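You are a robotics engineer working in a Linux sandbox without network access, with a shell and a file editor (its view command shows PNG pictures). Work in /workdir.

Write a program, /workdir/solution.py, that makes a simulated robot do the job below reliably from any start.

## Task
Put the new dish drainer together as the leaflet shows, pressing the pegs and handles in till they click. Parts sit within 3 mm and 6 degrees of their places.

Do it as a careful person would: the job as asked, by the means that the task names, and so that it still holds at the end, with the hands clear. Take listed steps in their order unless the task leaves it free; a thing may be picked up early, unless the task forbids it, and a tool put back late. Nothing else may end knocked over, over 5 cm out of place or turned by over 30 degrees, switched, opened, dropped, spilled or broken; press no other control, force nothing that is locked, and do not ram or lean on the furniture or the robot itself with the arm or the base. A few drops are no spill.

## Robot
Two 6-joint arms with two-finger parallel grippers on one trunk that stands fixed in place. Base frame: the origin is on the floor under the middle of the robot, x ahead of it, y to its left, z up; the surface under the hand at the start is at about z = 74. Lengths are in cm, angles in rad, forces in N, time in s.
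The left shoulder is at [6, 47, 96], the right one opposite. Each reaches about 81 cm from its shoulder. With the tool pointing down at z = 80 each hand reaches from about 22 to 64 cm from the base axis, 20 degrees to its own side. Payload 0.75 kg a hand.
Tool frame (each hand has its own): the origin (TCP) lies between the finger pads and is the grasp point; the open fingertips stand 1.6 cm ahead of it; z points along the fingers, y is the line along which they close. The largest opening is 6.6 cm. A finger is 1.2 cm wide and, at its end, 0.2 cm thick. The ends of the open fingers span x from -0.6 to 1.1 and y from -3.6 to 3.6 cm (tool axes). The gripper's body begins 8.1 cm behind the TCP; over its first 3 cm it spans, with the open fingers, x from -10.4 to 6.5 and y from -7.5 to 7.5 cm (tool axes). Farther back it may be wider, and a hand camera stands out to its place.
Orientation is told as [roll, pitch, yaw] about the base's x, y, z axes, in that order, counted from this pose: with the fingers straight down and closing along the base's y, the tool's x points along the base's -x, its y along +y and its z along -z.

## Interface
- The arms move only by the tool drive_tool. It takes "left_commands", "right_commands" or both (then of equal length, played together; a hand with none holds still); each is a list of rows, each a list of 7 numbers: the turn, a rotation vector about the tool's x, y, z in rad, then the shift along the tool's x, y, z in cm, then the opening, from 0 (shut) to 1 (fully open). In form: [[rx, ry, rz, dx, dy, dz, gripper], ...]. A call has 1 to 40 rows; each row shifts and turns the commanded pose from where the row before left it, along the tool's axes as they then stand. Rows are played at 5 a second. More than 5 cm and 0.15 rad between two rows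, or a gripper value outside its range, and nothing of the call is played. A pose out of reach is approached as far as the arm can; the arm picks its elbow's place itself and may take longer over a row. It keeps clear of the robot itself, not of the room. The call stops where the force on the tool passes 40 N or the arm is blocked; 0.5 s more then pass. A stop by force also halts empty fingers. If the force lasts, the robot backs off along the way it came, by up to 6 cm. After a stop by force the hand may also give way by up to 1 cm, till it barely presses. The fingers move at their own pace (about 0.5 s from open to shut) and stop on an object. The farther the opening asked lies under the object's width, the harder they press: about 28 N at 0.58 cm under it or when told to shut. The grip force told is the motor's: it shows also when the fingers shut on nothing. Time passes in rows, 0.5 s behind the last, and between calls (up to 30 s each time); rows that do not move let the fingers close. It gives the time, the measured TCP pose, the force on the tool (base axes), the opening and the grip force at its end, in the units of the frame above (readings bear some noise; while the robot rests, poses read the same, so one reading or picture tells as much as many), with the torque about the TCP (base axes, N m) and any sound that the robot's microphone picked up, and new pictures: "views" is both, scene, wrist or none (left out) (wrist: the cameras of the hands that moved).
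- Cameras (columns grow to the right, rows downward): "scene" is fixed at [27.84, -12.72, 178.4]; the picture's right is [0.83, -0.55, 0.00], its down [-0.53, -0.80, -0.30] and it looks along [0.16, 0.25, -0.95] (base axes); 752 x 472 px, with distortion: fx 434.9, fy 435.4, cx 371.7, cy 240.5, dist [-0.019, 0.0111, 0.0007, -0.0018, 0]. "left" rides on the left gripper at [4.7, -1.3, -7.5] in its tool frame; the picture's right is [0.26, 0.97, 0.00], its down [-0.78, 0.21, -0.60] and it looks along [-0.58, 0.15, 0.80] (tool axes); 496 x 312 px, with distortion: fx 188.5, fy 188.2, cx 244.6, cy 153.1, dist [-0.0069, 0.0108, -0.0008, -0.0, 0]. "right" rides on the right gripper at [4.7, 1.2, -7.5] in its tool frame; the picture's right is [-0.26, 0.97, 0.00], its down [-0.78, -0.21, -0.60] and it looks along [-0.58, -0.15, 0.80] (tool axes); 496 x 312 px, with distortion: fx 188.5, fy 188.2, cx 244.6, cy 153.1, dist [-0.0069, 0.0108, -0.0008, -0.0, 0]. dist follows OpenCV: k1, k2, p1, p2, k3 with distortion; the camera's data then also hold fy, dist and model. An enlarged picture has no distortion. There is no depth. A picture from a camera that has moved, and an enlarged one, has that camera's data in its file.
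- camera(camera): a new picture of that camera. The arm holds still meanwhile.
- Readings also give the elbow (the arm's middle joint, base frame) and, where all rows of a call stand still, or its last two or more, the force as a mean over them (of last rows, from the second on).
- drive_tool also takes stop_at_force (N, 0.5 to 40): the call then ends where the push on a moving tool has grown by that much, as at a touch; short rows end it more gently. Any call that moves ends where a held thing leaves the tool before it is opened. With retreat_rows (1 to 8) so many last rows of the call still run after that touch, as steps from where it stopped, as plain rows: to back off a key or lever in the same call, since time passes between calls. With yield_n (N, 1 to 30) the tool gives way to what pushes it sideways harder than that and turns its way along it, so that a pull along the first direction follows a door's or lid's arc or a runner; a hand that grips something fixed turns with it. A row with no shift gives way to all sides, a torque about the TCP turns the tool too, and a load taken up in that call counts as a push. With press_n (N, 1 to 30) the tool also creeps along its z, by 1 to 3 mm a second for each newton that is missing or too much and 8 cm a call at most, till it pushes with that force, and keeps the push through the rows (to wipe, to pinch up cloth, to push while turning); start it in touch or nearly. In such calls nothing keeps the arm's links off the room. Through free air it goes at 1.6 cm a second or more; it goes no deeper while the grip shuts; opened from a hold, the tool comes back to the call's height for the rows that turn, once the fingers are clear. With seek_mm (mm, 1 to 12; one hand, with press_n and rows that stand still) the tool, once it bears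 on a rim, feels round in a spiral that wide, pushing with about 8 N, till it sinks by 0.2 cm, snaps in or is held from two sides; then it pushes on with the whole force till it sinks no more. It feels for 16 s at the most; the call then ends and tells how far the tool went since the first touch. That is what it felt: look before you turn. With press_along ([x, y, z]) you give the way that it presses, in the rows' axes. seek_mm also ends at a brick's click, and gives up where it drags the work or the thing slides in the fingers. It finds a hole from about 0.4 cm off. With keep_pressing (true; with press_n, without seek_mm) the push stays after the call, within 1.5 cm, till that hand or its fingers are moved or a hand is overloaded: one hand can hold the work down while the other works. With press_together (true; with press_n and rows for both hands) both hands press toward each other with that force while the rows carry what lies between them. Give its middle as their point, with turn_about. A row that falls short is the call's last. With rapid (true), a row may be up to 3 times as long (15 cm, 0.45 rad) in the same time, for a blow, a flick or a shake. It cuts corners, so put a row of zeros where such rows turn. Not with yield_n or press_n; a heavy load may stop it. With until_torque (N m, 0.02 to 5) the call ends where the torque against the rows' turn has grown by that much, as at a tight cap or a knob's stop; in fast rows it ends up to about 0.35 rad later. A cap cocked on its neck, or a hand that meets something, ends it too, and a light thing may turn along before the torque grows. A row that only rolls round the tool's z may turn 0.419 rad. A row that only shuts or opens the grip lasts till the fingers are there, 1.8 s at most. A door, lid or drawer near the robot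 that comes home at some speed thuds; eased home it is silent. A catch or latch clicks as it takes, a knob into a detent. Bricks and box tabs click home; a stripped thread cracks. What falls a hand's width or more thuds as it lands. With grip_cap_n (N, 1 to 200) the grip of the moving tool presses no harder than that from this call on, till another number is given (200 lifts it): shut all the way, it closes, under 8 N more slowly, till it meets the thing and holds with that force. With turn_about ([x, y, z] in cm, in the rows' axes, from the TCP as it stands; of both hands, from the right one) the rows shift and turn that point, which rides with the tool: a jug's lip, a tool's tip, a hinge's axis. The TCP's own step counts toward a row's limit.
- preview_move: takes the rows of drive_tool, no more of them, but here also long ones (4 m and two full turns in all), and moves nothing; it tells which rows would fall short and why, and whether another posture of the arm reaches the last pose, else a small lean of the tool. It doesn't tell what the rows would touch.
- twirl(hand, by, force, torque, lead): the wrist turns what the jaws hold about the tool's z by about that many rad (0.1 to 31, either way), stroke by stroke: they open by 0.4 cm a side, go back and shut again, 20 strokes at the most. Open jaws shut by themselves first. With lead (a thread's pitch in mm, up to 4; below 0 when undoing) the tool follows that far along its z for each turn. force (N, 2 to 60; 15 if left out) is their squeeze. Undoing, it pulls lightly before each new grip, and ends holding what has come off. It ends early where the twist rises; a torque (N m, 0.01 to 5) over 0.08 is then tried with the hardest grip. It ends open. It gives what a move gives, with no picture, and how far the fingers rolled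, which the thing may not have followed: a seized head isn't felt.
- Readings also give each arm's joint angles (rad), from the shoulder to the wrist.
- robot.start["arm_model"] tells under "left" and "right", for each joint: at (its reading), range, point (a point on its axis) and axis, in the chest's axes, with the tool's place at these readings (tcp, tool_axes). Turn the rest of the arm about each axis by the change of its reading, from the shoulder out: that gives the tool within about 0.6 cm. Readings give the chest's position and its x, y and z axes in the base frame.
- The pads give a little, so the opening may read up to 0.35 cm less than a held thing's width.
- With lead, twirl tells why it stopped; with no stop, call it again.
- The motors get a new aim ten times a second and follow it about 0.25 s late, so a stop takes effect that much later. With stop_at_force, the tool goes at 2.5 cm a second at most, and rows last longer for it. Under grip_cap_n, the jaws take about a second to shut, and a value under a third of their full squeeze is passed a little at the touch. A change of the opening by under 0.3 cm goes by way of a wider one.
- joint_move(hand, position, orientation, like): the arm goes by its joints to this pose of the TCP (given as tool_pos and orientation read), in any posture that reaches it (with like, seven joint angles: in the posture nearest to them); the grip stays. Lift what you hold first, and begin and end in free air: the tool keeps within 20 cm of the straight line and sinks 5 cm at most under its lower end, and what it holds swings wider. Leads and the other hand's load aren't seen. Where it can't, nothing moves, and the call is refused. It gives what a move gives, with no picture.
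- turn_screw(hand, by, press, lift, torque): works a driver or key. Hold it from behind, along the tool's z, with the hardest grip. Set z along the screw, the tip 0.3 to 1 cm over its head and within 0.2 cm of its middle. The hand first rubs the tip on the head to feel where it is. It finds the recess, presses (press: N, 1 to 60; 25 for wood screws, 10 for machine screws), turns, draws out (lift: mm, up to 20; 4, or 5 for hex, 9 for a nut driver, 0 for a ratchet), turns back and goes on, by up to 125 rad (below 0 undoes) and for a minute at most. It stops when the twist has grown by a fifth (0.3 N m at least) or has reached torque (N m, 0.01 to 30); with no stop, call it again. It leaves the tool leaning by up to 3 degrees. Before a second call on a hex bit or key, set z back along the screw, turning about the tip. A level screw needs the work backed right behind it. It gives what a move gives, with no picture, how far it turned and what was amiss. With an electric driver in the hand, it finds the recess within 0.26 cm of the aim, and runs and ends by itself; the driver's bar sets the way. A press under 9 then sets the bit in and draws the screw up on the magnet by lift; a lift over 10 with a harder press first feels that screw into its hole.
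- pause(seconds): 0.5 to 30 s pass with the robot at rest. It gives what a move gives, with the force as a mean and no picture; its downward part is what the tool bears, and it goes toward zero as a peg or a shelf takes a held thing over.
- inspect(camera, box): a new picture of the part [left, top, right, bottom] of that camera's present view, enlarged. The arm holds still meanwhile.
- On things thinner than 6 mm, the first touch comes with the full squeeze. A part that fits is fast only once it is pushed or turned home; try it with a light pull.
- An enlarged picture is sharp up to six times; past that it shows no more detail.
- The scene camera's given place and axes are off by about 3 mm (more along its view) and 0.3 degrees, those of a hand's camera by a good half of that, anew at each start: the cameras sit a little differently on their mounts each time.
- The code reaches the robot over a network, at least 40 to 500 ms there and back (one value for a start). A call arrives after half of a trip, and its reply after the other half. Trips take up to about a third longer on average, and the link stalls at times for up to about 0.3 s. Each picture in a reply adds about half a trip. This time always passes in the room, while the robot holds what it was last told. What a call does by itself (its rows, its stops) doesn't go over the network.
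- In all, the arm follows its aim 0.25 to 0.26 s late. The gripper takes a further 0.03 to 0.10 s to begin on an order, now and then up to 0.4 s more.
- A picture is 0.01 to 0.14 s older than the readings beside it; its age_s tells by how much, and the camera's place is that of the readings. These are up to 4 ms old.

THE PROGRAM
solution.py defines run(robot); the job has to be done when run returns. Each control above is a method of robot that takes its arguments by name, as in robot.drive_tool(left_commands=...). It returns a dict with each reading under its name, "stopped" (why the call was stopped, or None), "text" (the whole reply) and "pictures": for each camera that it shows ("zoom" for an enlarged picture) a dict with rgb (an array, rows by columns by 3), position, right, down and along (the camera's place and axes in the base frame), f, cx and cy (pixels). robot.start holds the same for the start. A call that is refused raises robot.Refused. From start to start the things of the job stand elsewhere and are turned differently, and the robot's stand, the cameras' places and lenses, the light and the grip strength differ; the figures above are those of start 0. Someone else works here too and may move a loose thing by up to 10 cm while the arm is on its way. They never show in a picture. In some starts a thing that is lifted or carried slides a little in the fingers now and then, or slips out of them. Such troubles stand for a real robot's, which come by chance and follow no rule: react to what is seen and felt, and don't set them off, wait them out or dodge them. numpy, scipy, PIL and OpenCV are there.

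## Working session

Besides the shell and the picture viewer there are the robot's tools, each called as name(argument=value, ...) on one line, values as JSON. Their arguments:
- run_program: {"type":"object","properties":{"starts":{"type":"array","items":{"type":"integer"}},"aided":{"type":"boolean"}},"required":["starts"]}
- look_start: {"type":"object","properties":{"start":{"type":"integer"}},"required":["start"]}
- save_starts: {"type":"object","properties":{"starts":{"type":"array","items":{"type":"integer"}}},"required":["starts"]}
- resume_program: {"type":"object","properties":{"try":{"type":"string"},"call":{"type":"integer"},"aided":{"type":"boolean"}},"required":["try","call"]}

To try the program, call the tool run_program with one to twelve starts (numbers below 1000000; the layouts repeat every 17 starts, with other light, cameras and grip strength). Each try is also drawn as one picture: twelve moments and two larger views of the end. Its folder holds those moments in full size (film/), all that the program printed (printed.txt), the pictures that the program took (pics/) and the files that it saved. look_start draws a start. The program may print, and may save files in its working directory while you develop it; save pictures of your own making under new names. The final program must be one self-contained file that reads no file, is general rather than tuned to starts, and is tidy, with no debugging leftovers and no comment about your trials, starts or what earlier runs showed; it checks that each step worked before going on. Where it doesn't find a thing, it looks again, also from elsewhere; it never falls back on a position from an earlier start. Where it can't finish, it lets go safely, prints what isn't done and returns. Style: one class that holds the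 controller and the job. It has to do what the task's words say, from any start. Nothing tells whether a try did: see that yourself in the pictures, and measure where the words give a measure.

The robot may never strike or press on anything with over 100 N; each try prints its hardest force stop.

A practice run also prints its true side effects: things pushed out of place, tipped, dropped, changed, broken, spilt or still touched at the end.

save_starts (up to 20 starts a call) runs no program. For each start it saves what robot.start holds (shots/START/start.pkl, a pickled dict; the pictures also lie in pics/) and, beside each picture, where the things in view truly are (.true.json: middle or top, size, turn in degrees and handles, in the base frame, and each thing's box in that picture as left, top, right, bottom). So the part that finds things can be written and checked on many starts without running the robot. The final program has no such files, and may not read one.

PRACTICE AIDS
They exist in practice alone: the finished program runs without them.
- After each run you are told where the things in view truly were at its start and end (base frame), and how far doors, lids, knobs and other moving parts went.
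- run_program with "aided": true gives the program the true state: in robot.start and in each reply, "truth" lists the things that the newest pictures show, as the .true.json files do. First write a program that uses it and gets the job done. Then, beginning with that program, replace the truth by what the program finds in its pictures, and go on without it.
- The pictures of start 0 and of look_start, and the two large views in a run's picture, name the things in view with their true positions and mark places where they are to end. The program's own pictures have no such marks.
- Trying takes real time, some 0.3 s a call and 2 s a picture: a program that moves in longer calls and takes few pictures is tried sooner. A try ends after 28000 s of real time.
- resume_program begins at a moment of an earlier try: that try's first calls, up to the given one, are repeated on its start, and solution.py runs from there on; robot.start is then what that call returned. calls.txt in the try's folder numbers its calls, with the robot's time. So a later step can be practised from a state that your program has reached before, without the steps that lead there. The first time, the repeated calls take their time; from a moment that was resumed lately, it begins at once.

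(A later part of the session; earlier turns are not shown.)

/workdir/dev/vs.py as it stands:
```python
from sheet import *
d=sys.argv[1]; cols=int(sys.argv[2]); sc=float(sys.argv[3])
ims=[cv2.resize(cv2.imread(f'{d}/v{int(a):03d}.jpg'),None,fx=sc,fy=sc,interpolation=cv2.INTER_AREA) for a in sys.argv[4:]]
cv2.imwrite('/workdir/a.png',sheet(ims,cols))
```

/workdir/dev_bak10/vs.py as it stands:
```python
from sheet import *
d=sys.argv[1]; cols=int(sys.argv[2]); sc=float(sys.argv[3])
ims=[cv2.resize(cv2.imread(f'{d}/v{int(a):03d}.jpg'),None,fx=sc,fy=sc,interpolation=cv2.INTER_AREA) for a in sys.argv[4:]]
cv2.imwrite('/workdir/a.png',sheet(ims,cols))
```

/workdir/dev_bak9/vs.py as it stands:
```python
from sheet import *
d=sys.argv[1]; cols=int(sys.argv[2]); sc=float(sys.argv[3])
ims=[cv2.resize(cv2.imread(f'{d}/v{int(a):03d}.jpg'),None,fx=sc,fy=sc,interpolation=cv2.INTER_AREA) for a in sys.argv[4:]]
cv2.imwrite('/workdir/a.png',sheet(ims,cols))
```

```bash
cd /workdir; cat dev/lg.sh; W=170 sh dev/lg.sh 038_start101 1100 1260 | grep -v "settle\|held" | head -50; echo; W=170 sh dev/lg.sh 038_start104 1900 2020 | grep -v "settle\|held" | head -30
```

```text
# lg.sh run from to [pattern to drop]
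awk -F'[/ ]' -v a=$2 -v b=$3 '{if ($1 ~ /^[0-9]+$/) t=$1; if (t>=a && t<=b) print}' /workdir/runs/$1/log.txt | grep -v -e "${4:-settle}" | sed 's/ base \[.*\] [-0-9.]*//; s/  */ /g' | cut -c1-${W:-170}
1105/512 survey base 0.61 [32.39 10.09] -28.97 
1105/512 survey hoop_tray 0.67 [44.27 43.01] -4.84 
1105/512 survey peg_tray 0.66 [ 44.68 -21.32] -0.27 
1105/512 view #154
1114/514 hand base 0.69 [-1.17 0.03 0.16 | -2.5 2.1 4.5] #155
1118/516 hand base 0.70 [-1.17 0.06 0.16 | -2.5 2.2 4.6] #156
1118/516 CHECK low 0.92 [0.00 -0.05 0.00 | -0.3 0.1 0.1] 0.89 TRUE d [0.01 0.03] z 0.1 yaw 0 tilt 0 #157
1121/518 hand base 0.64 [-1.17 0.11 -0.01 | -2.4 2.7 5.3] #158
1124/520 hand base 0.65 [-1.17 0.10 -0.01 | -2.5 2.7 5.2] #159
1124/520 CHECK tall 0.91 [-0.06 -0.10 -0.01 | -0.6 0.1 -0.1] 0.89 TRUE d [-0.09 -0.03] z 0.1 yaw 0 tilt 0 #160
1128/522 hand base 0.69 [-1.12 0.12 0.07 | -2.7 2.2 4.6] #161
1131/524 hand base 0.69 [-1.15 0.12 0.06 | -2.7 2.2 4.6] #162
1131/524 CHECK low 0.92 [-0.03 -0.16 0.01 | -1.4 -0.2 -0.2] 0.93 TRUE d [ 0.04 -0.02] z 0.1 yaw 0 tilt 0 #163
1135/526 hand base 0.67 [-1.29 0.32 -0.07 | -2.0 2.0 5.3] #164
1138/528 hand base 0.65 [-1.37 0.30 -0.06 | -1.9 2.1 5.4] #165
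1138/528 CHECK tall 0.82 [-0.03 -0.10 -0.02 | -0.7 -0.6 -0.1] 0.84 TRUE d [-0.03 0.09] z 0.1 yaw 0 tilt 0 #166
1142/530 hand base 0.71 [-1.16 0.09 0.03 | -2.7 2.3 4.4] #167
1144/532 hand base 0.70 [-1.15 0.10 0.03 | -2.7 2.3 4.4] #168
1144/532 CHECK low 0.91 [0.01 0.03 0.00 | -0.5 -0.6 -0.0] 0.93 TRUE d [0.03 0.02] z 0.1 yaw 1 tilt 0 #169
1148/534 hand base 0.69 [-1.17 0.11 -0.04 | -2.5 2.5 5.0] #170
1151/536 hand base 0.69 [-1.21 0.11 -0.05 | -2.5 2.5 5.0] #171
1151/536 CHECK tall 0.89 [-0.04 -0.09 -0.01 | -0.8 -0.1 -0.1] 0.90 TRUE d [-0.01 0.05] z 0.1 yaw 0 tilt 0 #172
1161/538 hand base 0.70 [-0.96 0.04 0.20 | -3.3 2.8 3.5] #173
1164/540 hand base 0.68 [-0.93 0.05 0.22 | -3.4 2.8 3.5] #174
1164/540 CHECK cup 0.74 [0.01 -0.01 -0.06 | -0.2 0.6 0.1] 0.74 TRUE d [-0.02 -0.02] z 0.0 yaw 0 tilt 0 #175
1179/543 hand base 0.68 [-0.41 0.67 0.11 | 1.4 -0.6 -2.1] #176
1182/545 hand base 0.60 [-0.43 0.60 0.11 | 1.3 -0.4 -2.1] #177
1182/545 CHECK cup 0.00 [0.00 0.00 0.00 | 0.0 0.0 0.0] 0.00 TRUE d [0.1 0.05] z 0.0 yaw 0 tilt 0 #178
1188/548 hand base 0.69 [-0.44 0.69 0.16 | 1.4 -0.8 -2.1] #179
1193/550 hand base 0.65 [-0.50 0.70 0.11 | 1.4 -0.9 -2.2] #180
1193/550 part 0.14 [-0.02 0.00 0.00 | -0.1 -0.3 -0.0] 
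1193/550 TROUBLE the cup is not where it should stand 
1204/553 survey base 0.62 [32.4 10.11] -28.90 
1204/553 survey hoop_tray 0.66 [44.27 43.01] -4.84 
1204/553 survey peg_tray 0.66 [ 44.68 -21.32] -0.27 
1204/553 view #181
1213/555 hand base 0.66 [-0.46 0.74 0.11 | 1.3 -0.9 -2.1] #182
1216/557 hand base 0.63 [-0.52 0.61 0.10 | 1.3 -0.8 -2.1] #183
1216/557 CHECK cup 0.00 [0.00 0.00 0.00 | 0.0 0.0 0.0] 0.00 TRUE d [-0.07 -0.07] z 0.0 yaw -1 tilt 0 #184
1224/561 hand base 0.66 [-0.45 0.73 0.11 | 1.3 -0.9 -2.1] #185
1228/563 hand base 0.64 [-0.46 0.71 0.12 | 1.3 -0.9 -2.1] #186
1228/563 part 0.10 [-0.02 -0.00 0.00 | 0.0 -0.4 -0.0] 
1228/563 TROUBLE the cup is not where it should stand 
1239/566 survey base 0.59 [32.41 10.12] -28.87 
1239/566 survey hoop_tray 0.66 [44.27 43.01] -4.84 
1239/566 survey peg_tray 0.66 [ 44.68 -21.32] -0.27 
1239/566 view #187
1239/567 sightings cup ([44.36 12.27 79.54] 0.16) ([44.54 12.17 79.65] 0.50) ([44.19 11.82 79.14] 0.00) TRUE [41.7, 5.7, 79.2] t0 [45.0, 11.9, 79.2] t0 #188
1252/570 hand base 0.58 [-1.23 0.11 -0.05 | -3.0 1.9 4.1] #189
1252/571 FOUND cup (0.72 0.57 [44.34 11.91 79.22] 3.30) (0.20 0.11 [44.75 12.65 77.85] 24.33) (0.72 0.56 [44.35 11.9 79.2 ] 3.21) #190

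1901/812 push 4 [0.02 -0.08 0.56 | -0.1 0.0 0.2] TRUE d [-0.24 0.08] z -0.0 yaw 41 tilt 2 
1904/814 push 6 [-0.01 -0.05 0.53 | 0.0 -0.1 -0.2] TRUE d [-0.24 0.08] z -0.0 yaw 42 tilt 2 
1908/816 push 8 [-0.03 -0.04 0.48 | 0.0 -0.1 0.2] TRUE d [-0.24 0.08] z -0.0 yaw 43 tilt 2 
1908/816 RESULT peg 0 
1919/821 survey base 0.66 [43.64 9.13] -7.31 
1919/821 survey hoop_tray 0.61 [52.66 47.82] 1.47 
1919/821 survey peg_tray 0.62 [ 50.32 -17.06] 0.70 
1919/821 view #237
1929/823 hand base 0.68 [-0.60 0.01 -0.08 | 0.8 1.3 -0.2] #238
1932/825 hand base 0.68 [-0.62 0.02 -0.09 | 0.8 1.3 -0.2] #239
1932/825 CHECK low 0.82 [0.00 -0.03 -0.01 | -0.8 -0.7 -0.1] 0.83 TRUE d [0.01 0.01] z 0.1 yaw 0 tilt 0 #240
1938/828 hand base 0.72 [-0.56 0.14 -0.06 | 0.4 1.6 -0.3] #241
1940/830 hand base 0.74 [-0.55 0.12 -0.03 | 0.4 1.6 -0.3] #242
1940/830 CHECK tall 0.87 [-0.04 -0.05 -0.01 | -0.3 0.1 -0.0] 0.89 TRUE d [0.09 0.01] z 0.1 yaw 0 tilt 0 #243
1943/832 hand base 0.74 [-0.62 0.04 -0.04 | 0.8 1.5 -0.3] #244
1946/834 hand base 0.71 [-0.61 0.04 -0.05 | 0.8 1.4 -0.2] #245
1946/834 CHECK low 0.94 [0.02 -0.01 -0.02 | -0.4 -0.3 -0.1] 0.96 TRUE d [0.05 0.04] z 0.1 yaw 0 tilt 0 #246
1949/836 hand base 0.69 [-0.62 0.24 0.11 | 0.6 0.9 0.2] #247
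1952/838 hand base 0.68 [-0.63 0.20 0.11 | 0.5 1.1 0.2] #248
1952/838 CHECK tall 0.82 [-0.03 -0.08 -0.01 | -0.7 -0.9 -0.1] 0.85 TRUE d [0.04 0.08] z 0.1 yaw 0 tilt 0 #249
1962/840 hand base 0.67 [-0.73 -0.08 -0.05 | 1.1 1.3 0.0] #250
1965/842 hand base 0.67 [-0.71 -0.04 -0.06 | 1.0 1.4 0.0] #251
1965/842 CHECK low 0.89 [0.01 0.09 -0.00 | 0.9 -0.6 -0.1] 0.88 TRUE d [0.04 0.01] z 0.1 yaw 0 tilt 0 #252
1975/844 hand base 0.71 [-0.63 0.18 0.06 | 0.6 1.1 0.3] #253
1978/846 hand base 0.72 [-0.63 0.15 0.09 | 0.8 1.1 0.2] #254
1978/846 CHECK tall 0.82 [-0.03 -0.05 -0.03 | -0.3 -0.1 -0.2] 0.82 TRUE d [ 0.1 -0.03] z 0.1 yaw 0 tilt 0 #255
1982/848 hand base 0.73 [-0.54 0.08 0.10 | 0.7 1.1 0.4] #256
1984/850 hand base 0.70 [-0.58 0.05 0.05 | 0.7 1.2 0.5] #257
1984/850 CHECK cup 0.75 [0.03 0.02 -0.03 | 0.1 0.2 0.4] 0.78 TRUE d [0.01 0.01] z 0.0 yaw 0 tilt 0 #258
2003/854 hand base 0.79 [-0.24 0.36 0.06 | 1.0 0.3 0.6] #259
```

```bash
cd /workdir; python dev/vs.py runs/038_start101 2 0.5 175 177 178 180; W=170 sh dev/lg.sh 038_start104 2000 2020 | grep -v "settle\|held" | head -30
```

```text
2003/854 hand base 0.79 [-0.24 0.36 0.06 | 1.0 0.3 0.6] #259
2006/856 hand base 0.73 [-0.30 0.35 0.05 | 1.0 0.4 0.6] #260
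2006/856 CHECK cup 0.00 [0.00 0.00 0.00 | 0.0 0.0 0.0] 0.00 TRUE d [ 0.06 -0.05] z 0.0 yaw 0 tilt 0 #261
2012/859 hand base 0.76 [-0.26 0.40 0.02 | 0.9 0.1 0.6] #262
2016/861 hand base 0.76 [-0.28 0.38 0.01 | 1.0 0.1 0.6] #263
2016/861 part 0.00 [0.00 0.00 0.00 | 0.0 0.0 0.0] 
2016/861 TROUBLE the cup is not where it should stand 
2016/861 TIMECAP 
```

View /workdir/a.png

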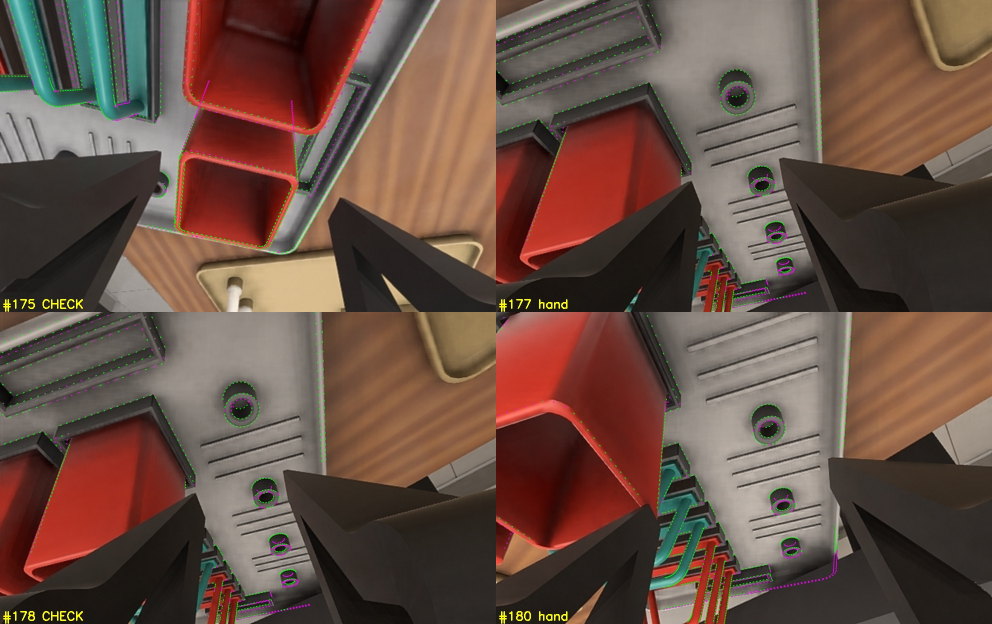

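```bash
cd /workdir; W=200 sh dev/lg.sh 038_start110 688 815 | grep -v "settle\|held\|survey" | head -50; echo;  W=200 sh dev/lg.sh 038_start104 673 802 | grep -v "settle\|held\|survey" | head -50
```

```text
688/285 DROP low [43.65 11.9 87.25] 
 TEXT 286 heard: thud
693/289 TROUBLE the low hoop has slipped out of the fingers 
702/293 view #86
702/294 sightings low ([44.06 11.27 76.96] 0.72) ([44.12 12.08 77.74] 0.30) ([43.79 10.28 75.28] 1.78) ([43.74 10.34 75.83] 1.32) TRUE [42.0, 8.6, 77.8] t5 [43.6, 11.1, 77.9] t47 [41.9, 5.9, 77.8] t0 
718/297 hand base 0.60 [0.33 0.32 -0.09 | 2.8 0.7 -3.5] #88
718/298 FOUND low (0.68 0.68 [43.88 11.09 77.63] 47.19) (0.27 0.07 [43.66 11.54 79.16] 35.04) (0.35 0.16 [44.23 10.65 75.2 ] 118.26) (0.43 0.14 [44.04 10.46 76.05] 54.93) #89
718/298 RESCUE low left 4.55 68 3.65 
729/300 hand base 0.63 [0.31 0.11 -0.05 | 2.7 0.9 -3.3] #90
729/301 stray 0.77 [-0.07 -0.08 -0.12 | -2.0 1.1 -1.0] #91
735/303 hand base 0.55 [0.35 0.03 -0.07 | 2.7 1.1 -3.4] #92
735/304 stray 0.80 [-0.13 -0.03 0.06 | 0.3 1.0 0.3] #93
751/308 grip 1.13 33.00 
753/309 TROUBLE the fingers missed the low hoop 
762/314 view #94
762/315 sightings low ([44.02 11.22 76.94] 0.73) ([44.17 12.1 77.66] 0.30) ([43.65 10.23 75.37] 1.84) ([43.7 10.34 75.83] 1.32) ([43.74 11.05 77.64] 0.79) TRUE [42.0, 8.5, 77.8] t5 [43.5, 11.1, 77.9] 
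777/318 hand base 0.61 [0.28 0.32 -0.10 | 2.8 0.6 -3.5] #96
777/319 FOUND low (0.81 0.68 [43.85 11.08 77.6 ] 48.18) (0.41 0.63 [43.33 11.65 78.28] 27.98) (0.38 0.17 [44.27 10.61 74.94] 118.27) (0.46 0.17 [43.97 10.51 76.11] 54.24) (0.70 0.65 [43.89 10.94 77.46
777/319 RESCUE low left 5.52 68 4.36 
789/321 hand base 0.62 [0.31 0.10 -0.06 | 2.6 0.9 -3.2] #98
789/322 stray 0.73 [-0.08 -0.08 -0.16 | -2.8 1.0 -1.1] #99
795/324 hand base 0.54 [0.33 0.02 -0.08 | 2.7 1.1 -3.3] #100
795/325 stray 0.78 [-0.11 -0.05 0.08 | 0.2 0.8 0.3] #101
811/329 grip 1.12 33.00 
812/330 TROUBLE the fingers missed the low hoop 

673/311 DROP low [41.98 10.9 82.66] 
678/315 TROUBLE the low hoop has slipped out of the fingers 
686/320 view #90
686/321 sightings low ([41.47 10.76 77.36] 0.29) ([42.29 12.52 76.95] 0.59) ([42.53 13.4 75.82] 1.25) ([42.42 13.43 75.14] 1.77) ([41.98 9.67 76.96] 0.70) ([41.87 8.89 75.74] 1.33) TRUE [43.2, 16.5, 7
699/324 hand base 0.62 [-0.75 0.24 -0.12 | 0.7 1.3 -0.2] #92
699/325 FOUND low (0.60 0.23 [41.96 11.17 76.08] 12.15) (0.95 0.67 [42.12 12.24 77.87] 28.40) (0.28 0.33 [42.23 13.55 76.28] 74.68) (0.39 0.16 [42.24 13.58 75.83] 105.85) (0.16 0.27 [42.24 9.78 76.68]
699/325 RESCUE low left 3.82 69 7.23 
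715/327 hand base 0.60 [-0.80 0.02 -0.14 | 0.7 1.4 -0.4] #94
715/328 stray 0.83 [-0.05 0.07 -0.08 | 1.2 -1.7 0.6] #95
719/330 hand base 0.58 [-0.75 -0.02 -0.14 | 0.8 1.3 -0.6] #96
719/331 stray 0.89 [0.04 -0.03 -0.00 | -0.0 -0.4 -0.0] #97
738/337 grip 1.40 33.20 
740/338 TROUBLE the fingers missed the low hoop 
748/343 view #98
748/344 sightings low ([42.46 10.67 77.4 ] 0.28) ([42.04 11.85 77.57] 0.29) ([42.44 13.46 75.2 ] 1.69) ([42.53 13.38 75.74] 1.22) ([41.84 9.64 76.97] 0.72) ([41.87 8.88 75.74] 1.34) ([41.99 12.23 77.8
762/347 hand base 0.64 [-0.77 0.17 -0.10 | 0.9 1.3 -0.2] #100
762/348 FOUND low (0.55 0.09 [42.73 10.89 75.71] 24.26) (0.88 0.86 [42.3 11.73 77.44] 20.76) (0.42 0.32 [42.16 13.54 76.03] 75.67) (0.47 0.36 [42.23 13.55 76.14] 74.57) (0.17 0.32 [41.95 9.92 77.04] 3
762/348 RESCUE low left 4.54 30 36.49 
781/350 hand base 0.58 [-0.63 -0.00 0.29 | 1.6 0.7 0.8] #102
781/351 stray 0.77 [-0.40 0.24 0.45 | 2.2 0.3 0.3] #103
786/353 hand base 0.50 [-0.55 -0.07 0.30 | 2.1 1.0 0.6] #104
786/354 stray 0.70 [-0.02 0.21 -0.05 | 2.8 0.1 0.2] #105
796/358 grip 0.66 32.40 
800/361 SET low 1.80 1.26 [59. 30. 74.] 0.00 56.06 
```

```bash
cd /workdir; python dev/vs.py runs/038_start110 2 0.5 89 90 92 93; cp a.png b.png; python dev/vs.py runs/038_start104 2 0.5 93 94 96 97; sed -n 60,150p dev/b_model.py
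```

```text
def block(hx, hy, radius, low, high):
    """Corners of a convex upright block."""
    rim = ring(hx, hy, max(radius, 0.06), 50)[0]
    return np.vstack([rim + low * UP, rim + high * UP])


def walls(size, thick, high, at=(0, 0)):
    """The four walls round a rectangle as boxes (low corner, high corner)."""
    hx, hy = size[:2]
    spans = [(-hx, -hy, thick - hx, hy), (hx - thick, -hy, hx, hy), (-hx, -hy, hx, thick - hy), (-hx, hy - thick, hx, hy)]
    return [[x0 + at[0], y0 + at[1], 0, x1 + at[0], y1 + at[1], high] for x0, y0, x1, y1 in spans]


def shape(edges, rods=(), blocks=(), boxes=()):
    """edges and rods show in pictures, blocks and boxes hide what lies behind them, balls are kept clear of."""
    edges, rods = np.vstack(edges), np.vstack([np.zeros((0, 8)), *rods])
    high = edges[edges[:, 2] > 5, :3][::3]
    balls = np.vstack([rods[::2, [0, 1, 2, 6]], np.column_stack([high, np.zeros(len(high))])])
    return SimpleNamespace(edges=edges, rods=rods, blocks=list(blocks), boxes=np.reshape(boxes, (-1, 6)), balls=balls)


def dish_shape(size, high, sockets):
    """A shallow dish with a rim, and with bevelled sockets (place, half sizes) on its floor."""
    rim = [(0, 0, TOP), (0, high, BRIM), (RIM, high, TOP), (RIM, FLOOR_Z, FLOOR)]
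    profile = [(-1, FLOOR_Z, FLOOR), (0, FLOOR_Z, WALL), (0, MOUTH_Z, TOP), (0.21, MOUTH_Z, TOP),
               (0.38, MOUTH_Z - 0.17, WALL), (0.38, FLOOR_Z, FLOOR), (0.5, FLOOR_Z, FLOOR)]
    edges, boxes = [swept(size, rim, outline=LIGHT)], walls(size, RIM, high)
    for at, half in sockets:
        edges.append(swept(half, profile, at, spacing=0.2 if half[2] else 0.4))
        if not half[2]:
            boxes += walls(half, 0.38, MOUTH_Z - 0.17, at)
    return shape(edges, boxes=boxes)


def arch(spread, shoulder, height, radius, bend, channel):
    """The bent rod of a hoop or a handle. It runs along x and stands on a bar, under whose middle the origin lies."""
    start, corner = np.array([spread, 0, BAR_Z]), np.array([shoulder, 0, height - radius])
    a, b = corner + bend * unit(start - corner), corner - [bend, 0, 0]
    half = [start] + [(1 - s) ** 2 * a + 2 * s * (1 - s) * corner + s * s * b for s in np.linspace(0, 1, 19)]
    return rod(half + [p * [-1, 1, 1] for p in half[::-1]], radius, channel)


def hoop_shape(height, bend, channel):
    bar = swept((5.2, 0.6, 0), [(0.4, 0, TOP), (0, 0, TOP), (0, BAR_Z, TOP), (0.4, BAR_Z, TOP)], outline=channel, spacing=0.25)
    return shape([bar], [arch(4.58, 2.8, height, 0.35, bend, channel)], [block(5.2, 0.6, 0, 0, BAR_Z)])


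def handle_shape():
    """The hand sees a handle end-on, so the ends of its bar are sampled most densely."""
    profile = [(0.4, 0, WALL), (0, 0, WALL), (0, BAR_Z, TOP), (0.4, BAR_Z, TOP)]
    bar = np.vstack([swept((4.0, 0.63, 0), profile[k:k + 3], outline=channel, spacing=0.08) for k, channel in enumerate((WARM, LIGHT))])
    bar = bar[(np.abs(bar[:, 0]) > 3.1) | (np.arange(len(bar)) % 2 == 0)]
    return shape([bar], [arch(3.3, 3.3, 6.38, 0.49, 1.42, PALE)], [block(4.0, 0.63, 0, 0, BAR_Z)])


def peg_shape():
    collar = swept((0.88,) * 3, [(0.4, 1.25, TOP), (0, 1.25, TOP), (0, 1.74, TOP), (0.2, 2.0, TOP)], outline=PALE, spacing=0.12)
    cap = swept((0.6,) * 3, [(0, 5, TOP), (0, 9.1, TOP), (0.08, 9.27, TOP), (0.25, 9.35, TOP), (0.55, 9.35, TOP)], outline=PALE, spacing=0.15)
    return shape([collar, cap], [rod([(0, 0, 2.2), (0, 0, 8.9)], (0.68, 0.6), PALE)],
                 [block(0.88, 0.88, 0.88, 1.25, 1.74), block(0.5, 0.5, 0.5, 0, 1.25)])


def cup_shape():
    profile = [(0.4, 0, WALL), (0.15, 0, WALL), (0, 0.15, WALL), (0, 9.47, TOP), (0.25, 9.47, WALL), (0.25, 5, WALL)]
    corners = [rod([(x, y, 0.3), (x, y, 9.3)], 0.6, RED) for x in (-2, 2) for y in (-2, 2)]
    return shape([swept((2.6, 2.6, 0.6), profile, outline=RED, crease=GLOW, spacing=0.25)], corners, [block(2.6, 2.6, 0.6, 0.1, 9.5)])


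def fingers_shape():
    """The outline of the wide open fingers near their tips as the hand's camera sees it, in the tool's axes."""
    lines = [((1.32, 4.73, -1.0), (0.79, 3.59, 1.65), (1, 0.3, 0.5), 14), ((0.79, 3.3, 1.65), (-0.15, 3.3, 1.65), (0, 0, 1), 6),
             ((-0.15, 3.3, 1.65), (-1.83, 3.75, -3.0), (-1, 0, 0.3), 20)]
    rows = []
    for *vectors, count in lines:
        for a, b, out in np.array([vectors, vectors]) * [[[1, 1, 1]], [[1, -1, 1]]]:
            rows += [np.r_[a + s * (b - a), unit(b - a), -UP, -UP, out, out, 1, 0, 0, -1, GLOW] for s in np.linspace(0.1, 0.9, count)]
    return shape([np.array(rows)])


TABLE_Z, FLOOR_Z, MOUTH_Z, BAR_Z, RIM = 74.0, 0.4, 1.6, 1.42, 0.27
QUARTER = math.pi / 2

# Where the parts go, in the leaflet's order: kind, place on the base (x toward the cups) and turn.
SEATS = ([("tall", -11.8 + 2.9 * k, 4.2, QUARTER) for k in range(3)] + [("low", -11.8 + 2.9 * k, 4.2, QUARTER) for k in range(3, 6)]
         + [("cup", 9.5, y, 0) for y in (0.2, 7.2)] + [("handle", x, 0, QUARTER) for x in (-15.2, 15.2)]
         + [("peg", x, -7.2, 0) for x in (-10.8, -3.6, 3.6, 10.8)])
SOCKET = dict(tall=(1.0, 5.6, 0), low=(1.0, 5.6, 0), cup=(3.01, 3.01, 0), handle=(1.0, 4.4, 0), peg=(0.95, 0.95, 0.95))

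# Where the packing trays hold them.
```

View /workdir/b.png

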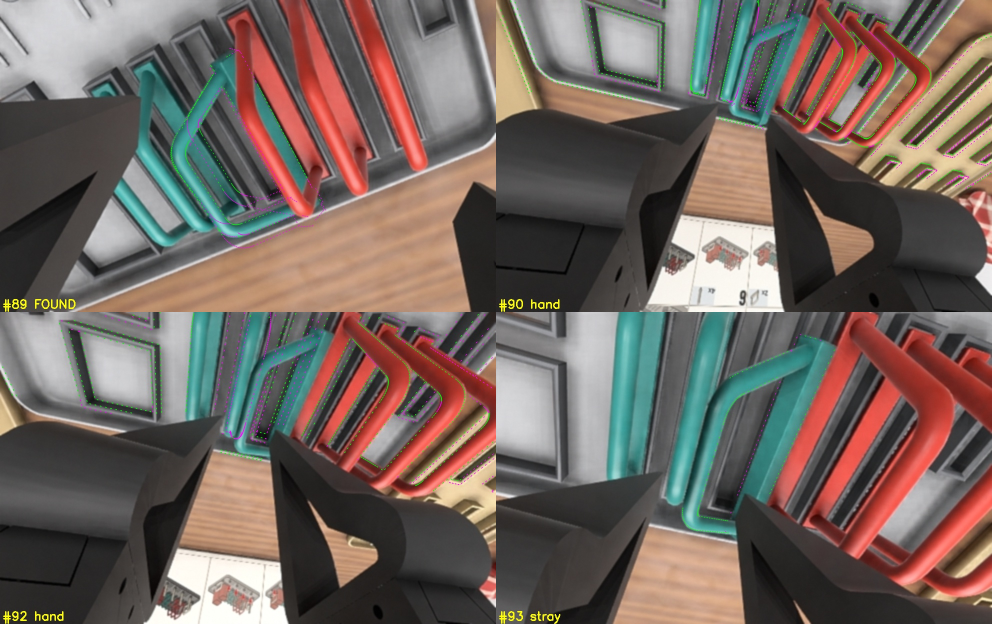

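```bash
cd /workdir; W=220 sh dev/lg.sh 038_start102 222 400 xx| grep -v "survey" | head -60; grep -n "def clearance" -A22 dev/*.py | cut -d: -f3- | cut -c1-200 | head -30
```

```text
222/78 DROP tall [31.6 12.57 78.76] 
226/82 TROUBLE the tall hoop has slipped out of the fingers 
233/87 view #11
233/88 sightings tall ([28.55 10.4 75.19] 1.40) ([28.46 10.38 75.63] 1.77) ([28.82 10.86 78.07] 1.03) ([28.96 10.64 75.41] 1.99) ([28.91 10.58 77.22] 1.10) TRUE [60.8, 52.8, 79.1] t0 [27.9, 10.0, 76.7] t85 [60.9, 38.8, 7
254/91 hand base 0.59 [-0.15 0.24 -0.09 | -0.9 -1.2 2.3] #13
254/92 FOUND tall (0.82 0.74 [28.62 10.42 76.25] 83.51) (0.82 0.74 [28.62 10.42 76.25] 83.53) (0.81 0.74 [28.61 10.43 76.27] 83.27) (0.28 0.09 [28.87 10.52 76.43] 105.30) (0.14 0.22 [28.65 10.09 76.04] 86.37) #14
254/92 RESCUE tall left 14.35 47 6.51 
268/94 hand base 0.56 [-0.25 0.04 0.07 | -0.8 -0.8 2.4] #15
268/95 stray 0.78 [-0.22 0.22 0.29 | 0.4 0.5 0.9] #16
273/97 hand base 0.50 [-0.10 0.02 0.15 | -0.9 -0.2 2.6] #17
273/98 stray 0.81 [-0.03 -0.09 0.11 | 0.3 -0.1 0.3] #18
277/99 settle [ 0.01 0.02 -0.06] 
279/100 settle [-0.01 0.04 -0.02] 
283/102 grip 0.65 22.20 
283/103 held 0.82 [-0.05 -0.03 0.06 | -0.1 -0.8 0.3] 
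287/105 held 0.81 [-0.00 0.00 -0.01 | 0.3 0.0 0.0] 
287/105 SET tall 11.03 10.80 [38.21 25.87 74.6 ] 90.00 0.82 
297/108 held 0.74 [0.00 0.01 0.01 | -0.1 0.0 0.0] 
297/108 hand base 0.76 [0.23 0.05 0.16 | -0.0 -0.9 2.6] #19
304/110 settle [-0.12 0.02 0.01] 
311/114 stood [-0.01 0.12 -0.01 | 0.2 -0.0 0.0] 
325/122 view #20
325/123 sightings tall ([36.4 30.1 77.3] 1.19) ([36.67 30.34 75.18] 1.57) ([37.96 26.61 78.91] 0.03) ([36.48 30.68 77.19] 1.08) ([36.69 31.05 75.04] 1.56) ([36.55 30.45 76.2 ] 1.37) ([36.52 29.99 74.6 ] 1.57) TRUE [60.8,
345/126 hand base 0.63 [0.23 0.65 0.06 | -1.2 -0.5 2.1] #22
345/127 FOUND tall (0.71 0.48 [36.68 30.44 74.53] 88.36) (0.71 0.64 [36.76 30.41 74.23] 91.62) (0.28 0.66 [38.29 26.75 78.07] 3.22) (0.24 0.22 [36.98 31.18 74.87] 83.79) (0.30 0.21 [37.04 30.93 74.8 ] 83.59) (0.20 0.10 [
345/127 RESCUE tall left 11.20 47 1.65 
359/129 hand base 0.53 [0.26 0.14 0.10 | -0.4 -1.1 2.7] #24
359/130 stray 0.66 [-0.03 -0.23 -0.11 | 0.8 -0.3 0.4] #25
364/132 hand base 0.48 [0.22 0.25 -0.00 | -0.2 -1.5 2.7] #26
364/133 stray 0.68 [-0.02 0.00 0.01 | 1.3 -1.3 0.2] #27
369/134 settle [0.16 0. 0.11] 
371/135 settle [ 0.01 0.07 -0.03] 
 TEXT 137 stopped in row 1 (left hand): the force on the tool passed its limit at 47 N (the readings are from after the stop); the commanded pose is now the measured one
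374/137 TROUBLE the left arm was stopped: stopped in row 1 (left hand): the force on the tool passed its limit at 47 N (the readings are from after the stop); the commanded pose is now the measured one 
383/142 view #28
383/143 sightings tall ([36.64 30.16 74.54] 1.58) TRUE [60.8, 52.8, 79.1] t0 [0.6, 19.8, 99.1] t91 [60.9, 38.8, 79.1] t0 #29
399/146 hand base 0.64 [0.37 0.30 -0.06 | -0.5 -0.4 2.4] #30
399/147 FOUND tall (0.00 0.00 [36.64 30.16 74.54] 90.32) #31
def clearance(tool, opening, balls):
dev/d_arm.py-119-    """The gap between the hand and the nearest of these balls (centre, radius)."""
3] - tool[:3, 3]).max(1) < 18]
3] - tool[:3, 3]) @ tool[:3, :3], opening) - near[:, 3]).min(initial=9))
dev/d_arm.py-122-
dev/d_arm.py-123-
```

```bash
cd /workdir; W=220 sh dev/lg.sh 038_start111 476 800 xx| grep -v "survey\|view\|sightings" | head -80
```

```text
476/202 DROP low [44.66 8.77 86.83] 
 TEXT 203 heard: thud
481/206 TROUBLE the low hoop has slipped out of the fingers 
504/214 hand base 0.60 [0.12 -1.06 0.02 | 0.7 -3.6 2.7] #59
504/215 FOUND low (0.42 0.56 [43.4 6.51 77.07] 40.15) (0.65 0.46 [43.55 7.83 78.32] 33.91) (0.66 0.70 [42.43 8.31 76.17] 88.29) (0.60 0.68 [42.33 8.34 76.45] 87.01) (0.28 0.30 [46.56 6.06 75.47] 104.03) (0.30 0.27 [45.02
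504/215 RESCUE low left 12.86 40 18.43 
522/217 hand base 0.56 [0.22 -1.18 -0.19 | -0.1 -4.1 2.1] #61
522/218 stray 0.76 [-0.08 0.12 0.24 | -2.0 -5.2 0.5] #62
527/220 hand base 0.59 [0.28 -1.22 -0.24 | -1.0 -3.4 1.9] #63
527/221 stray 0.79 [0.01 0.01 -0.03 | 0.8 -0.6 0.3] #64
532/222 settle [0.17 0.09 0.08] 
534/223 settle [ 0.11 -0.08 0.05] 
537/225 grip 0.68 33.70 
537/226 held 0.77 [-0.06 0.04 -0.13 | -0.5 -0.2 -1.4] 
541/228 held 0.67 [0.00 0.02 -0.01 | -0.5 -0.0 0.0] 
541/228 SET low 4.02 3.73 [36.32 53.16 74.6 ] 90.00 18.92 
558/232 held 0.76 [0.00 -0.02 0.03 | 0.4 -0.0 0.0] 
558/232 hand base 0.35 [0.26 -0.37 -0.22 | 2.7 -2.4 4.8] #65
564/234 settle [ 0.05 -0.31 -0. ] 
573/239 stood [0.02 -0.03 -0.05 | 0.1 -0.2 -0.1] 
606/251 hand base 0.59 [0.10 0.74 -0.24 | 0.1 -3.6 3.0] #68
606/252 FOUND low (0.76 0.61 [36.19 57.36 74.1 ] 94.04) (0.76 0.59 [36.19 57.37 74.07] 93.83) (0.60 0.63 [34.6 55.03 76.53] 9.42) (0.35 0.20 [34.14 57.26 76.73] 37.91) (0.24 0.24 [36.85 56.51 75.68] 98.89) #69
606/252 RESCUE low left 4.91 23 4.05 
620/254 hand base 0.47 [-0.01 0.55 -0.12 | 0.4 -3.4 3.1] #70
620/255 stray 0.68 [-0.03 -0.07 -0.25 | -3.3 3.8 -0.5] #71
625/257 hand base 0.46 [-0.08 0.83 -0.00 | 1.1 -3.7 3.2] #72
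625/258 stray 0.61 [-0.07 -0.10 -0.08 | -2.0 -1.0 0.6] #73
630/259 settle [ 0.08 -0.12 -0.01] 
632/260 settle [ 0.31 -0.07 0.41] 
634/261 settle [ 0.34 -0.06 0.4 ] 
636/262 settle [ 0.33 -0.06 0.42] 
638/263 settle [ 0.34 -0.06 0.41] 
 TEXT 264 stopped in row 5 (left hand): the force on the tool passed its limit at 52 N (the readings are from after the stop); the commanded pose is now the measured one
639/264 TROUBLE the left arm was stopped: stopped in row 5 (left hand): the force on the tool passed its limit at 52 N (the readings are from after the stop); the commanded pose is now the measured one 
665/273 hand base 0.59 [-0.03 0.60 0.02 | 0.4 -3.8 3.0] #76
665/274 FOUND low (0.76 0.57 [36.04 57.44 74.44] 93.63) (0.76 0.57 [36.03 57.43 74.47] 93.70) (0.66 0.62 [35.05 55.03 76.04] 10.68) (0.42 0.11 [35.35 56.95 76.5 ] 38.75) (0.79 0.40 [36.32 57.65 73.83] 94.20) #77
665/274 RESCUE low left 4.94 24 3.71 
678/276 hand base 0.00 [-0.03 0.60 0.02 | 0.4 -3.8 3.0] #78
678/277 stray 0.94 [0.02 0.07 -0.20 | -0.2 0.5 -0.2] #79
682/279 hand base 0.00 [-0.03 0.60 0.02 | 0.4 -3.8 3.0] #80
682/280 stray 0.91 [-0.11 -0.02 -0.17 | 1.3 -3.0 0.0] #81
685/281 settle [-0.03 0.12 -0.06] 
687/282 settle [ 0.04 0.05 -0.1 ] 
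690/284 grip 0.68 33.00 
690/285 held 0.85 [-0.04 -0.01 0.02 | 0.7 -0.4 -0.7] 
694/287 held 0.85 [0.00 -0.01 0.03 | -0.2 0.0 -0.0] 
694/287 SET low 3.20 3.19 [37.5 52.92 74.6 ] 90.00 1.00 
701/289 held 0.87 [0.00 0.00 0.02 | -0.1 0.0 -0.0] 
701/289 hand base 0.91 [-0.12 0.67 0.02 | -0.1 -3.5 3.0] #82
707/291 settle [0.09 0.13 0.04] 
716/296 stood [0.05 -0.14 -0.04 | 0.3 0.1 0.2] 
751/309 hand base 0.62 [-0.03 0.61 0.04 | 0.2 -3.6 2.9] #85
751/310 FOUND low (0.89 0.44 [38.12 56.04 73.45] 91.53) (0.71 0.22 [38.14 56.11 72.73] 73.65) (0.50 0.41 [37.3 53.36 77.09] 2.50) (0.48 0.20 [36.64 55.49 75.31] 58.27) (0.39 0.60 [36.81 53.97 76.32] 17.00) (0.89 0.44 [38
751/310 RESCUE low left 3.29 30 39.57 
766/312 hand base 0.72 [-0.40 1.44 -0.22 | 2.0 -0.5 3.8] #87
766/313 stray 0.82 [0.21 -0.40 -0.05 | 0.9 0.8 0.4] #88
770/315 hand base 0.81 [-0.47 1.46 -0.24 | 2.8 0.1 3.5] #89
770/316 stray 0.81 [0.06 0.04 -0.59 | 3.0 2.1 0.3] #90
774/317 settle [ 0.2 -0.06 -0.01] 
776/318 settle [-0.01 0.07 0.11] 
 TEXT 320 stopped in row 1 (left hand): the force on the tool passed its limit at 43 N (the readings are from after the stop); the commanded pose is now the measured one
780/320 TROUBLE the left arm was stopped: stopped in row 1 (left hand): the force on the tool passed its limit at 43 N (the readings are from after the stop); the commanded pose is now the measured one 
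```

```bash
cd /workdir; sed -n 132,139p runs/038_start102/calls.txt | cut -c1-420; echo; sed -n 259,266p runs/038_start111/calls.txt | cut -c1-420;  echo; sed -n 317,322p runs/038_start111/calls.txt | cut -c1-420; sed -n 1,135p dev/d_arm.py
```

```text
132 360.7 s inspect
133 364.1 s drive_tool
134 364.2 s inspect
135 365.7 s inspect
136 368.6 s drive_tool
137 371.0 s drive_tool
138 373.1 s drive_tool
139 374.1 s drive_tool

259 625.3 s drive_tool
260 625.4 s inspect
261 626.8 s inspect
262 629.6 s drive_tool
263 631.6 s drive_tool
264 633.7 s drive_tool
265 635.7 s drive_tool
266 637.8 s drive_tool

317 766.2 s inspect
318 767.0 s inspect
319 770.3 s drive_tool
320 770.5 s inspect
321 771.1 s inspect
322 774.0 s drive_tool
# ---------------------------------------------------------------- the arms

SHOULDER = dict(left=np.array([6.0, 47.0, 96.0]), right=np.array([6.0, -47.0, 96.0]))
UPPER_ARM, FOREARM, HAND, STRETCHED = 30.6, 30.0, 20.0, 59.6
FULL_OPENING = 6.6
STIFFNESS = np.array([90, 240, 230, 25, 80, 10])  # N m per rad
# The robot keeps this hull of the hand (tool axes) out of its own body, which ends at this x and this z.
HULL = np.vstack([grid([-1.8, 1.8], [-4.2, 4.2], [1.6]), grid([-3, 3], [-6.2, 6.2], [-2.5, -6]), grid([-3, 6.8], [-6.2, 6.2], [-8.3])])
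BODY_ENDS = np.array([[18.3], [84.4]])


def wrist_of(hand, T):
    """The wrist's place from the shoulder, for one tool pose or an array of them."""
    return T[..., :3, 3] - HAND * T[..., :3, 2] - SHOULDER[hand]


def joints_of(hand, T):
    """Joint angles (first axis) that give the tool this pose, with the elbow up; the arm is stretched where it is too far."""
    x, y, z = np.moveaxis(wrist_of(hand, T), -1, 0)
    far = np.minimum(np.sqrt(x * x + y * y + z * z), STRETCHED)
    bend = np.arccos((far ** 2 - UPPER_ARM ** 2 - FOREARM ** 2) / (2 * UPPER_ARM * FOREARM))
    waist = np.arctan2(y, x)
    lift = np.arctan2(np.hypot(x, y), z) - np.arctan2(FOREARM * np.sin(bend), UPPER_ARM + FOREARM * np.cos(bend))
    c, s, down, out = (a[..., None] for a in (np.cos(waist), np.sin(waist), np.cos(lift + bend), np.sin(lift + bend)))
    ahead, aside = c * T[..., 0, :3] + s * T[..., 1, :3], c * T[..., 1, :3] - s * T[..., 0, :3]
    under, along = down * ahead - out * T[..., 2, :3], out * ahead + down * T[..., 2, :3]
    return np.array([waist, lift, bend, np.arctan2(aside[..., 2], under[..., 2]), np.arccos(np.clip(along[..., 2], -1, 1)),
                     np.arctan2(along[..., 1], -along[..., 0])])


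def strain(hand, T, margin=0.0):
    """A cost that is below 1 where the arm reaches the pose with room to spare."""
    q = joints_of(hand, T)
    far = np.linalg.norm(wrist_of(hand, T), axis=-1) + margin
    shares = [(far - 54) / 5, (30 - far) / 4, (abs(q[5]) - 2.3) / 0.5, (abs(q[3]) - 0.9) / 0.5, (0.8 - q[4]) / 0.4, (q[4] - 1.85) / 0.25]
    return np.max(shares, axis=0).clip(0) ** 4


def body_gap(T):
    """How far the hand stays from the robot's body, for one tool pose or an array of them."""
    return (T[..., ::2, :3] @ HULL.T + T[..., ::2, 3:] - BODY_ENDS).max(-2).min(-1)


def pose_of(hand, q):
    """The tool's pose at these joint angles."""
    return (flat(*SHOULDER[hand], q[0]) @ pose(turn=(0, q[1], 0)) @ pose((0, 0, UPPER_ARM), (0, q[2], 0))
            @ flat(0, 0, FOREARM, q[3]) @ pose(turn=(0, q[4], 0)) @ flat(0, 0, HAND, q[5]))


def joint_rates(hand, q):
    """The tool's step (rows) for a turn of each joint (columns)."""
    T = pose_of(hand, q)
    return np.column_stack([step_between(T, pose_of(hand, q + nudge)) for nudge in np.eye(6) * 1e-5]) / 1e-5


def play(q):
    """How far each joint's aim must lead before the joint follows, in rad. The shoulder's grows with its load."""
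    out = UPPER_ARM * math.sin(q[1]) + FOREARM * math.sin(q[1] + q[2])
    return np.array([0.003, 0.00026 * max(out, 25), 0.006, 0.004, 0.0035, 0.0035])


def tool_pose(place, orientation):
    T = pose(place)
    T[:3, :3] = Rotation.from_euler("xyz", orientation).as_matrix()
    return T @ TOOL_DOWN


def bearing(hand, T):
    x, y, _ = T[:3, 3] - SHOULDER[hand]
    return math.atan2(y, x)


def line(hand, A, B, pace):
    """Poses from A (left out) straight to B, turning the way that the wrist can."""
    ends = []
    for T in (A, B):
        angles = Rotation.from_matrix((T @ TOOL_DOWN)[:3, :3]).as_euler("xyz")
        angles[2] = bearing(hand, T) + wrap(angles[2] - bearing(hand, T))
        ends.append(np.r_[T[:3, 3], angles])
    way = ends[1] - ends[0]
    count = max(1, math.ceil(np.linalg.norm(way[:3]) / pace), math.ceil(np.linalg.norm(way[3:]) / (0.03 * pace)))
    return [tool_pose(*np.split(ends[0] + way * k / count, 2)) for k in range(1, count + 1)]


def rows_through(aims, opening):
    """The rows of drive_tool that lead from the first aim through the others."""
    rows = []
    for A, B in zip(aims, aims[1:]):
        step = inverse(A) @ B
        count = max(1, math.ceil(np.linalg.norm(step[:3, 3]) / 4.9), math.ceil(np.linalg.norm(turn_of(step)) / 0.145))
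        turn, shift = turn_of(step) / count, step[:3, 3] / count
        for k in range(count):
            rows.append([*turn.tolist(), *(shift @ pose(turn=k * turn)[:3, :3]).tolist(), min(1.0, max(0.0, opening / FULL_OPENING))])
    return rows


def hide_arm(view, hand, tool, elbow):
    """Marks the pixels of the scene camera's view that this arm covers."""
    joints = [(SHOULDER[hand] - 12 * UP, 11), (SHOULDER[hand], 5.5), (elbow, 6.8), (carry(tool, -HAND * UP), 5),
              (carry(tool, (-2.5, 0, -11)), 9.5), (tool[:3, 3], 3.5)]
    circle = ring(1, 1, 1, 0.4)[1] @ view.T[:3, :3].T
    for pair in zip(joints, joints[1:]):
        paint_hull(view.hidden, project(view, np.vstack([np.add(centre, radius * circle) for centre, radius in pair]))[0])


def hand_gaps(points, opening):
    """How far points (tool axes) lie outside the fingers, their roots, their rail, the camera and the gripper's body."""
    x, y, z = np.moveaxis(points, -1, 0)
    out, back, wide = np.abs(y) - opening / 2, 1.6 - z, np.abs(x - 0.25)
    pieces = [(-back, -out, 0.93 * (out - 0.2 - 0.39 * back), 0.95 * (wide - 0.6 - 0.34 * back), wide - 2.7, out - 4.4),
              (z + 4.1, wide - 2.7, -out, out - 4.4),
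              (z + 6.5, wide - 3.0, np.abs(y) - 7.5),
              (z + 6.4, np.abs(x - 4.7) - 2.0, np.abs(y) - 3.4),
              (z + 8.1, x - 6.5, -10.4 - x, np.abs(y) - 7.5)]
    return np.array([np.max(piece, axis=0) for piece in pieces])


def clearance(tool, opening, balls):
    """The gap between the hand and the nearest of these balls (centre, radius)."""
    near = balls[np.abs(balls[:, :3] - tool[:3, 3]).max(1) < 18]
    return float((hand_gaps((near[:, :3] - tool[:3, 3]) @ tool[:3, :3], opening) - near[:, 3]).min(initial=9))
```

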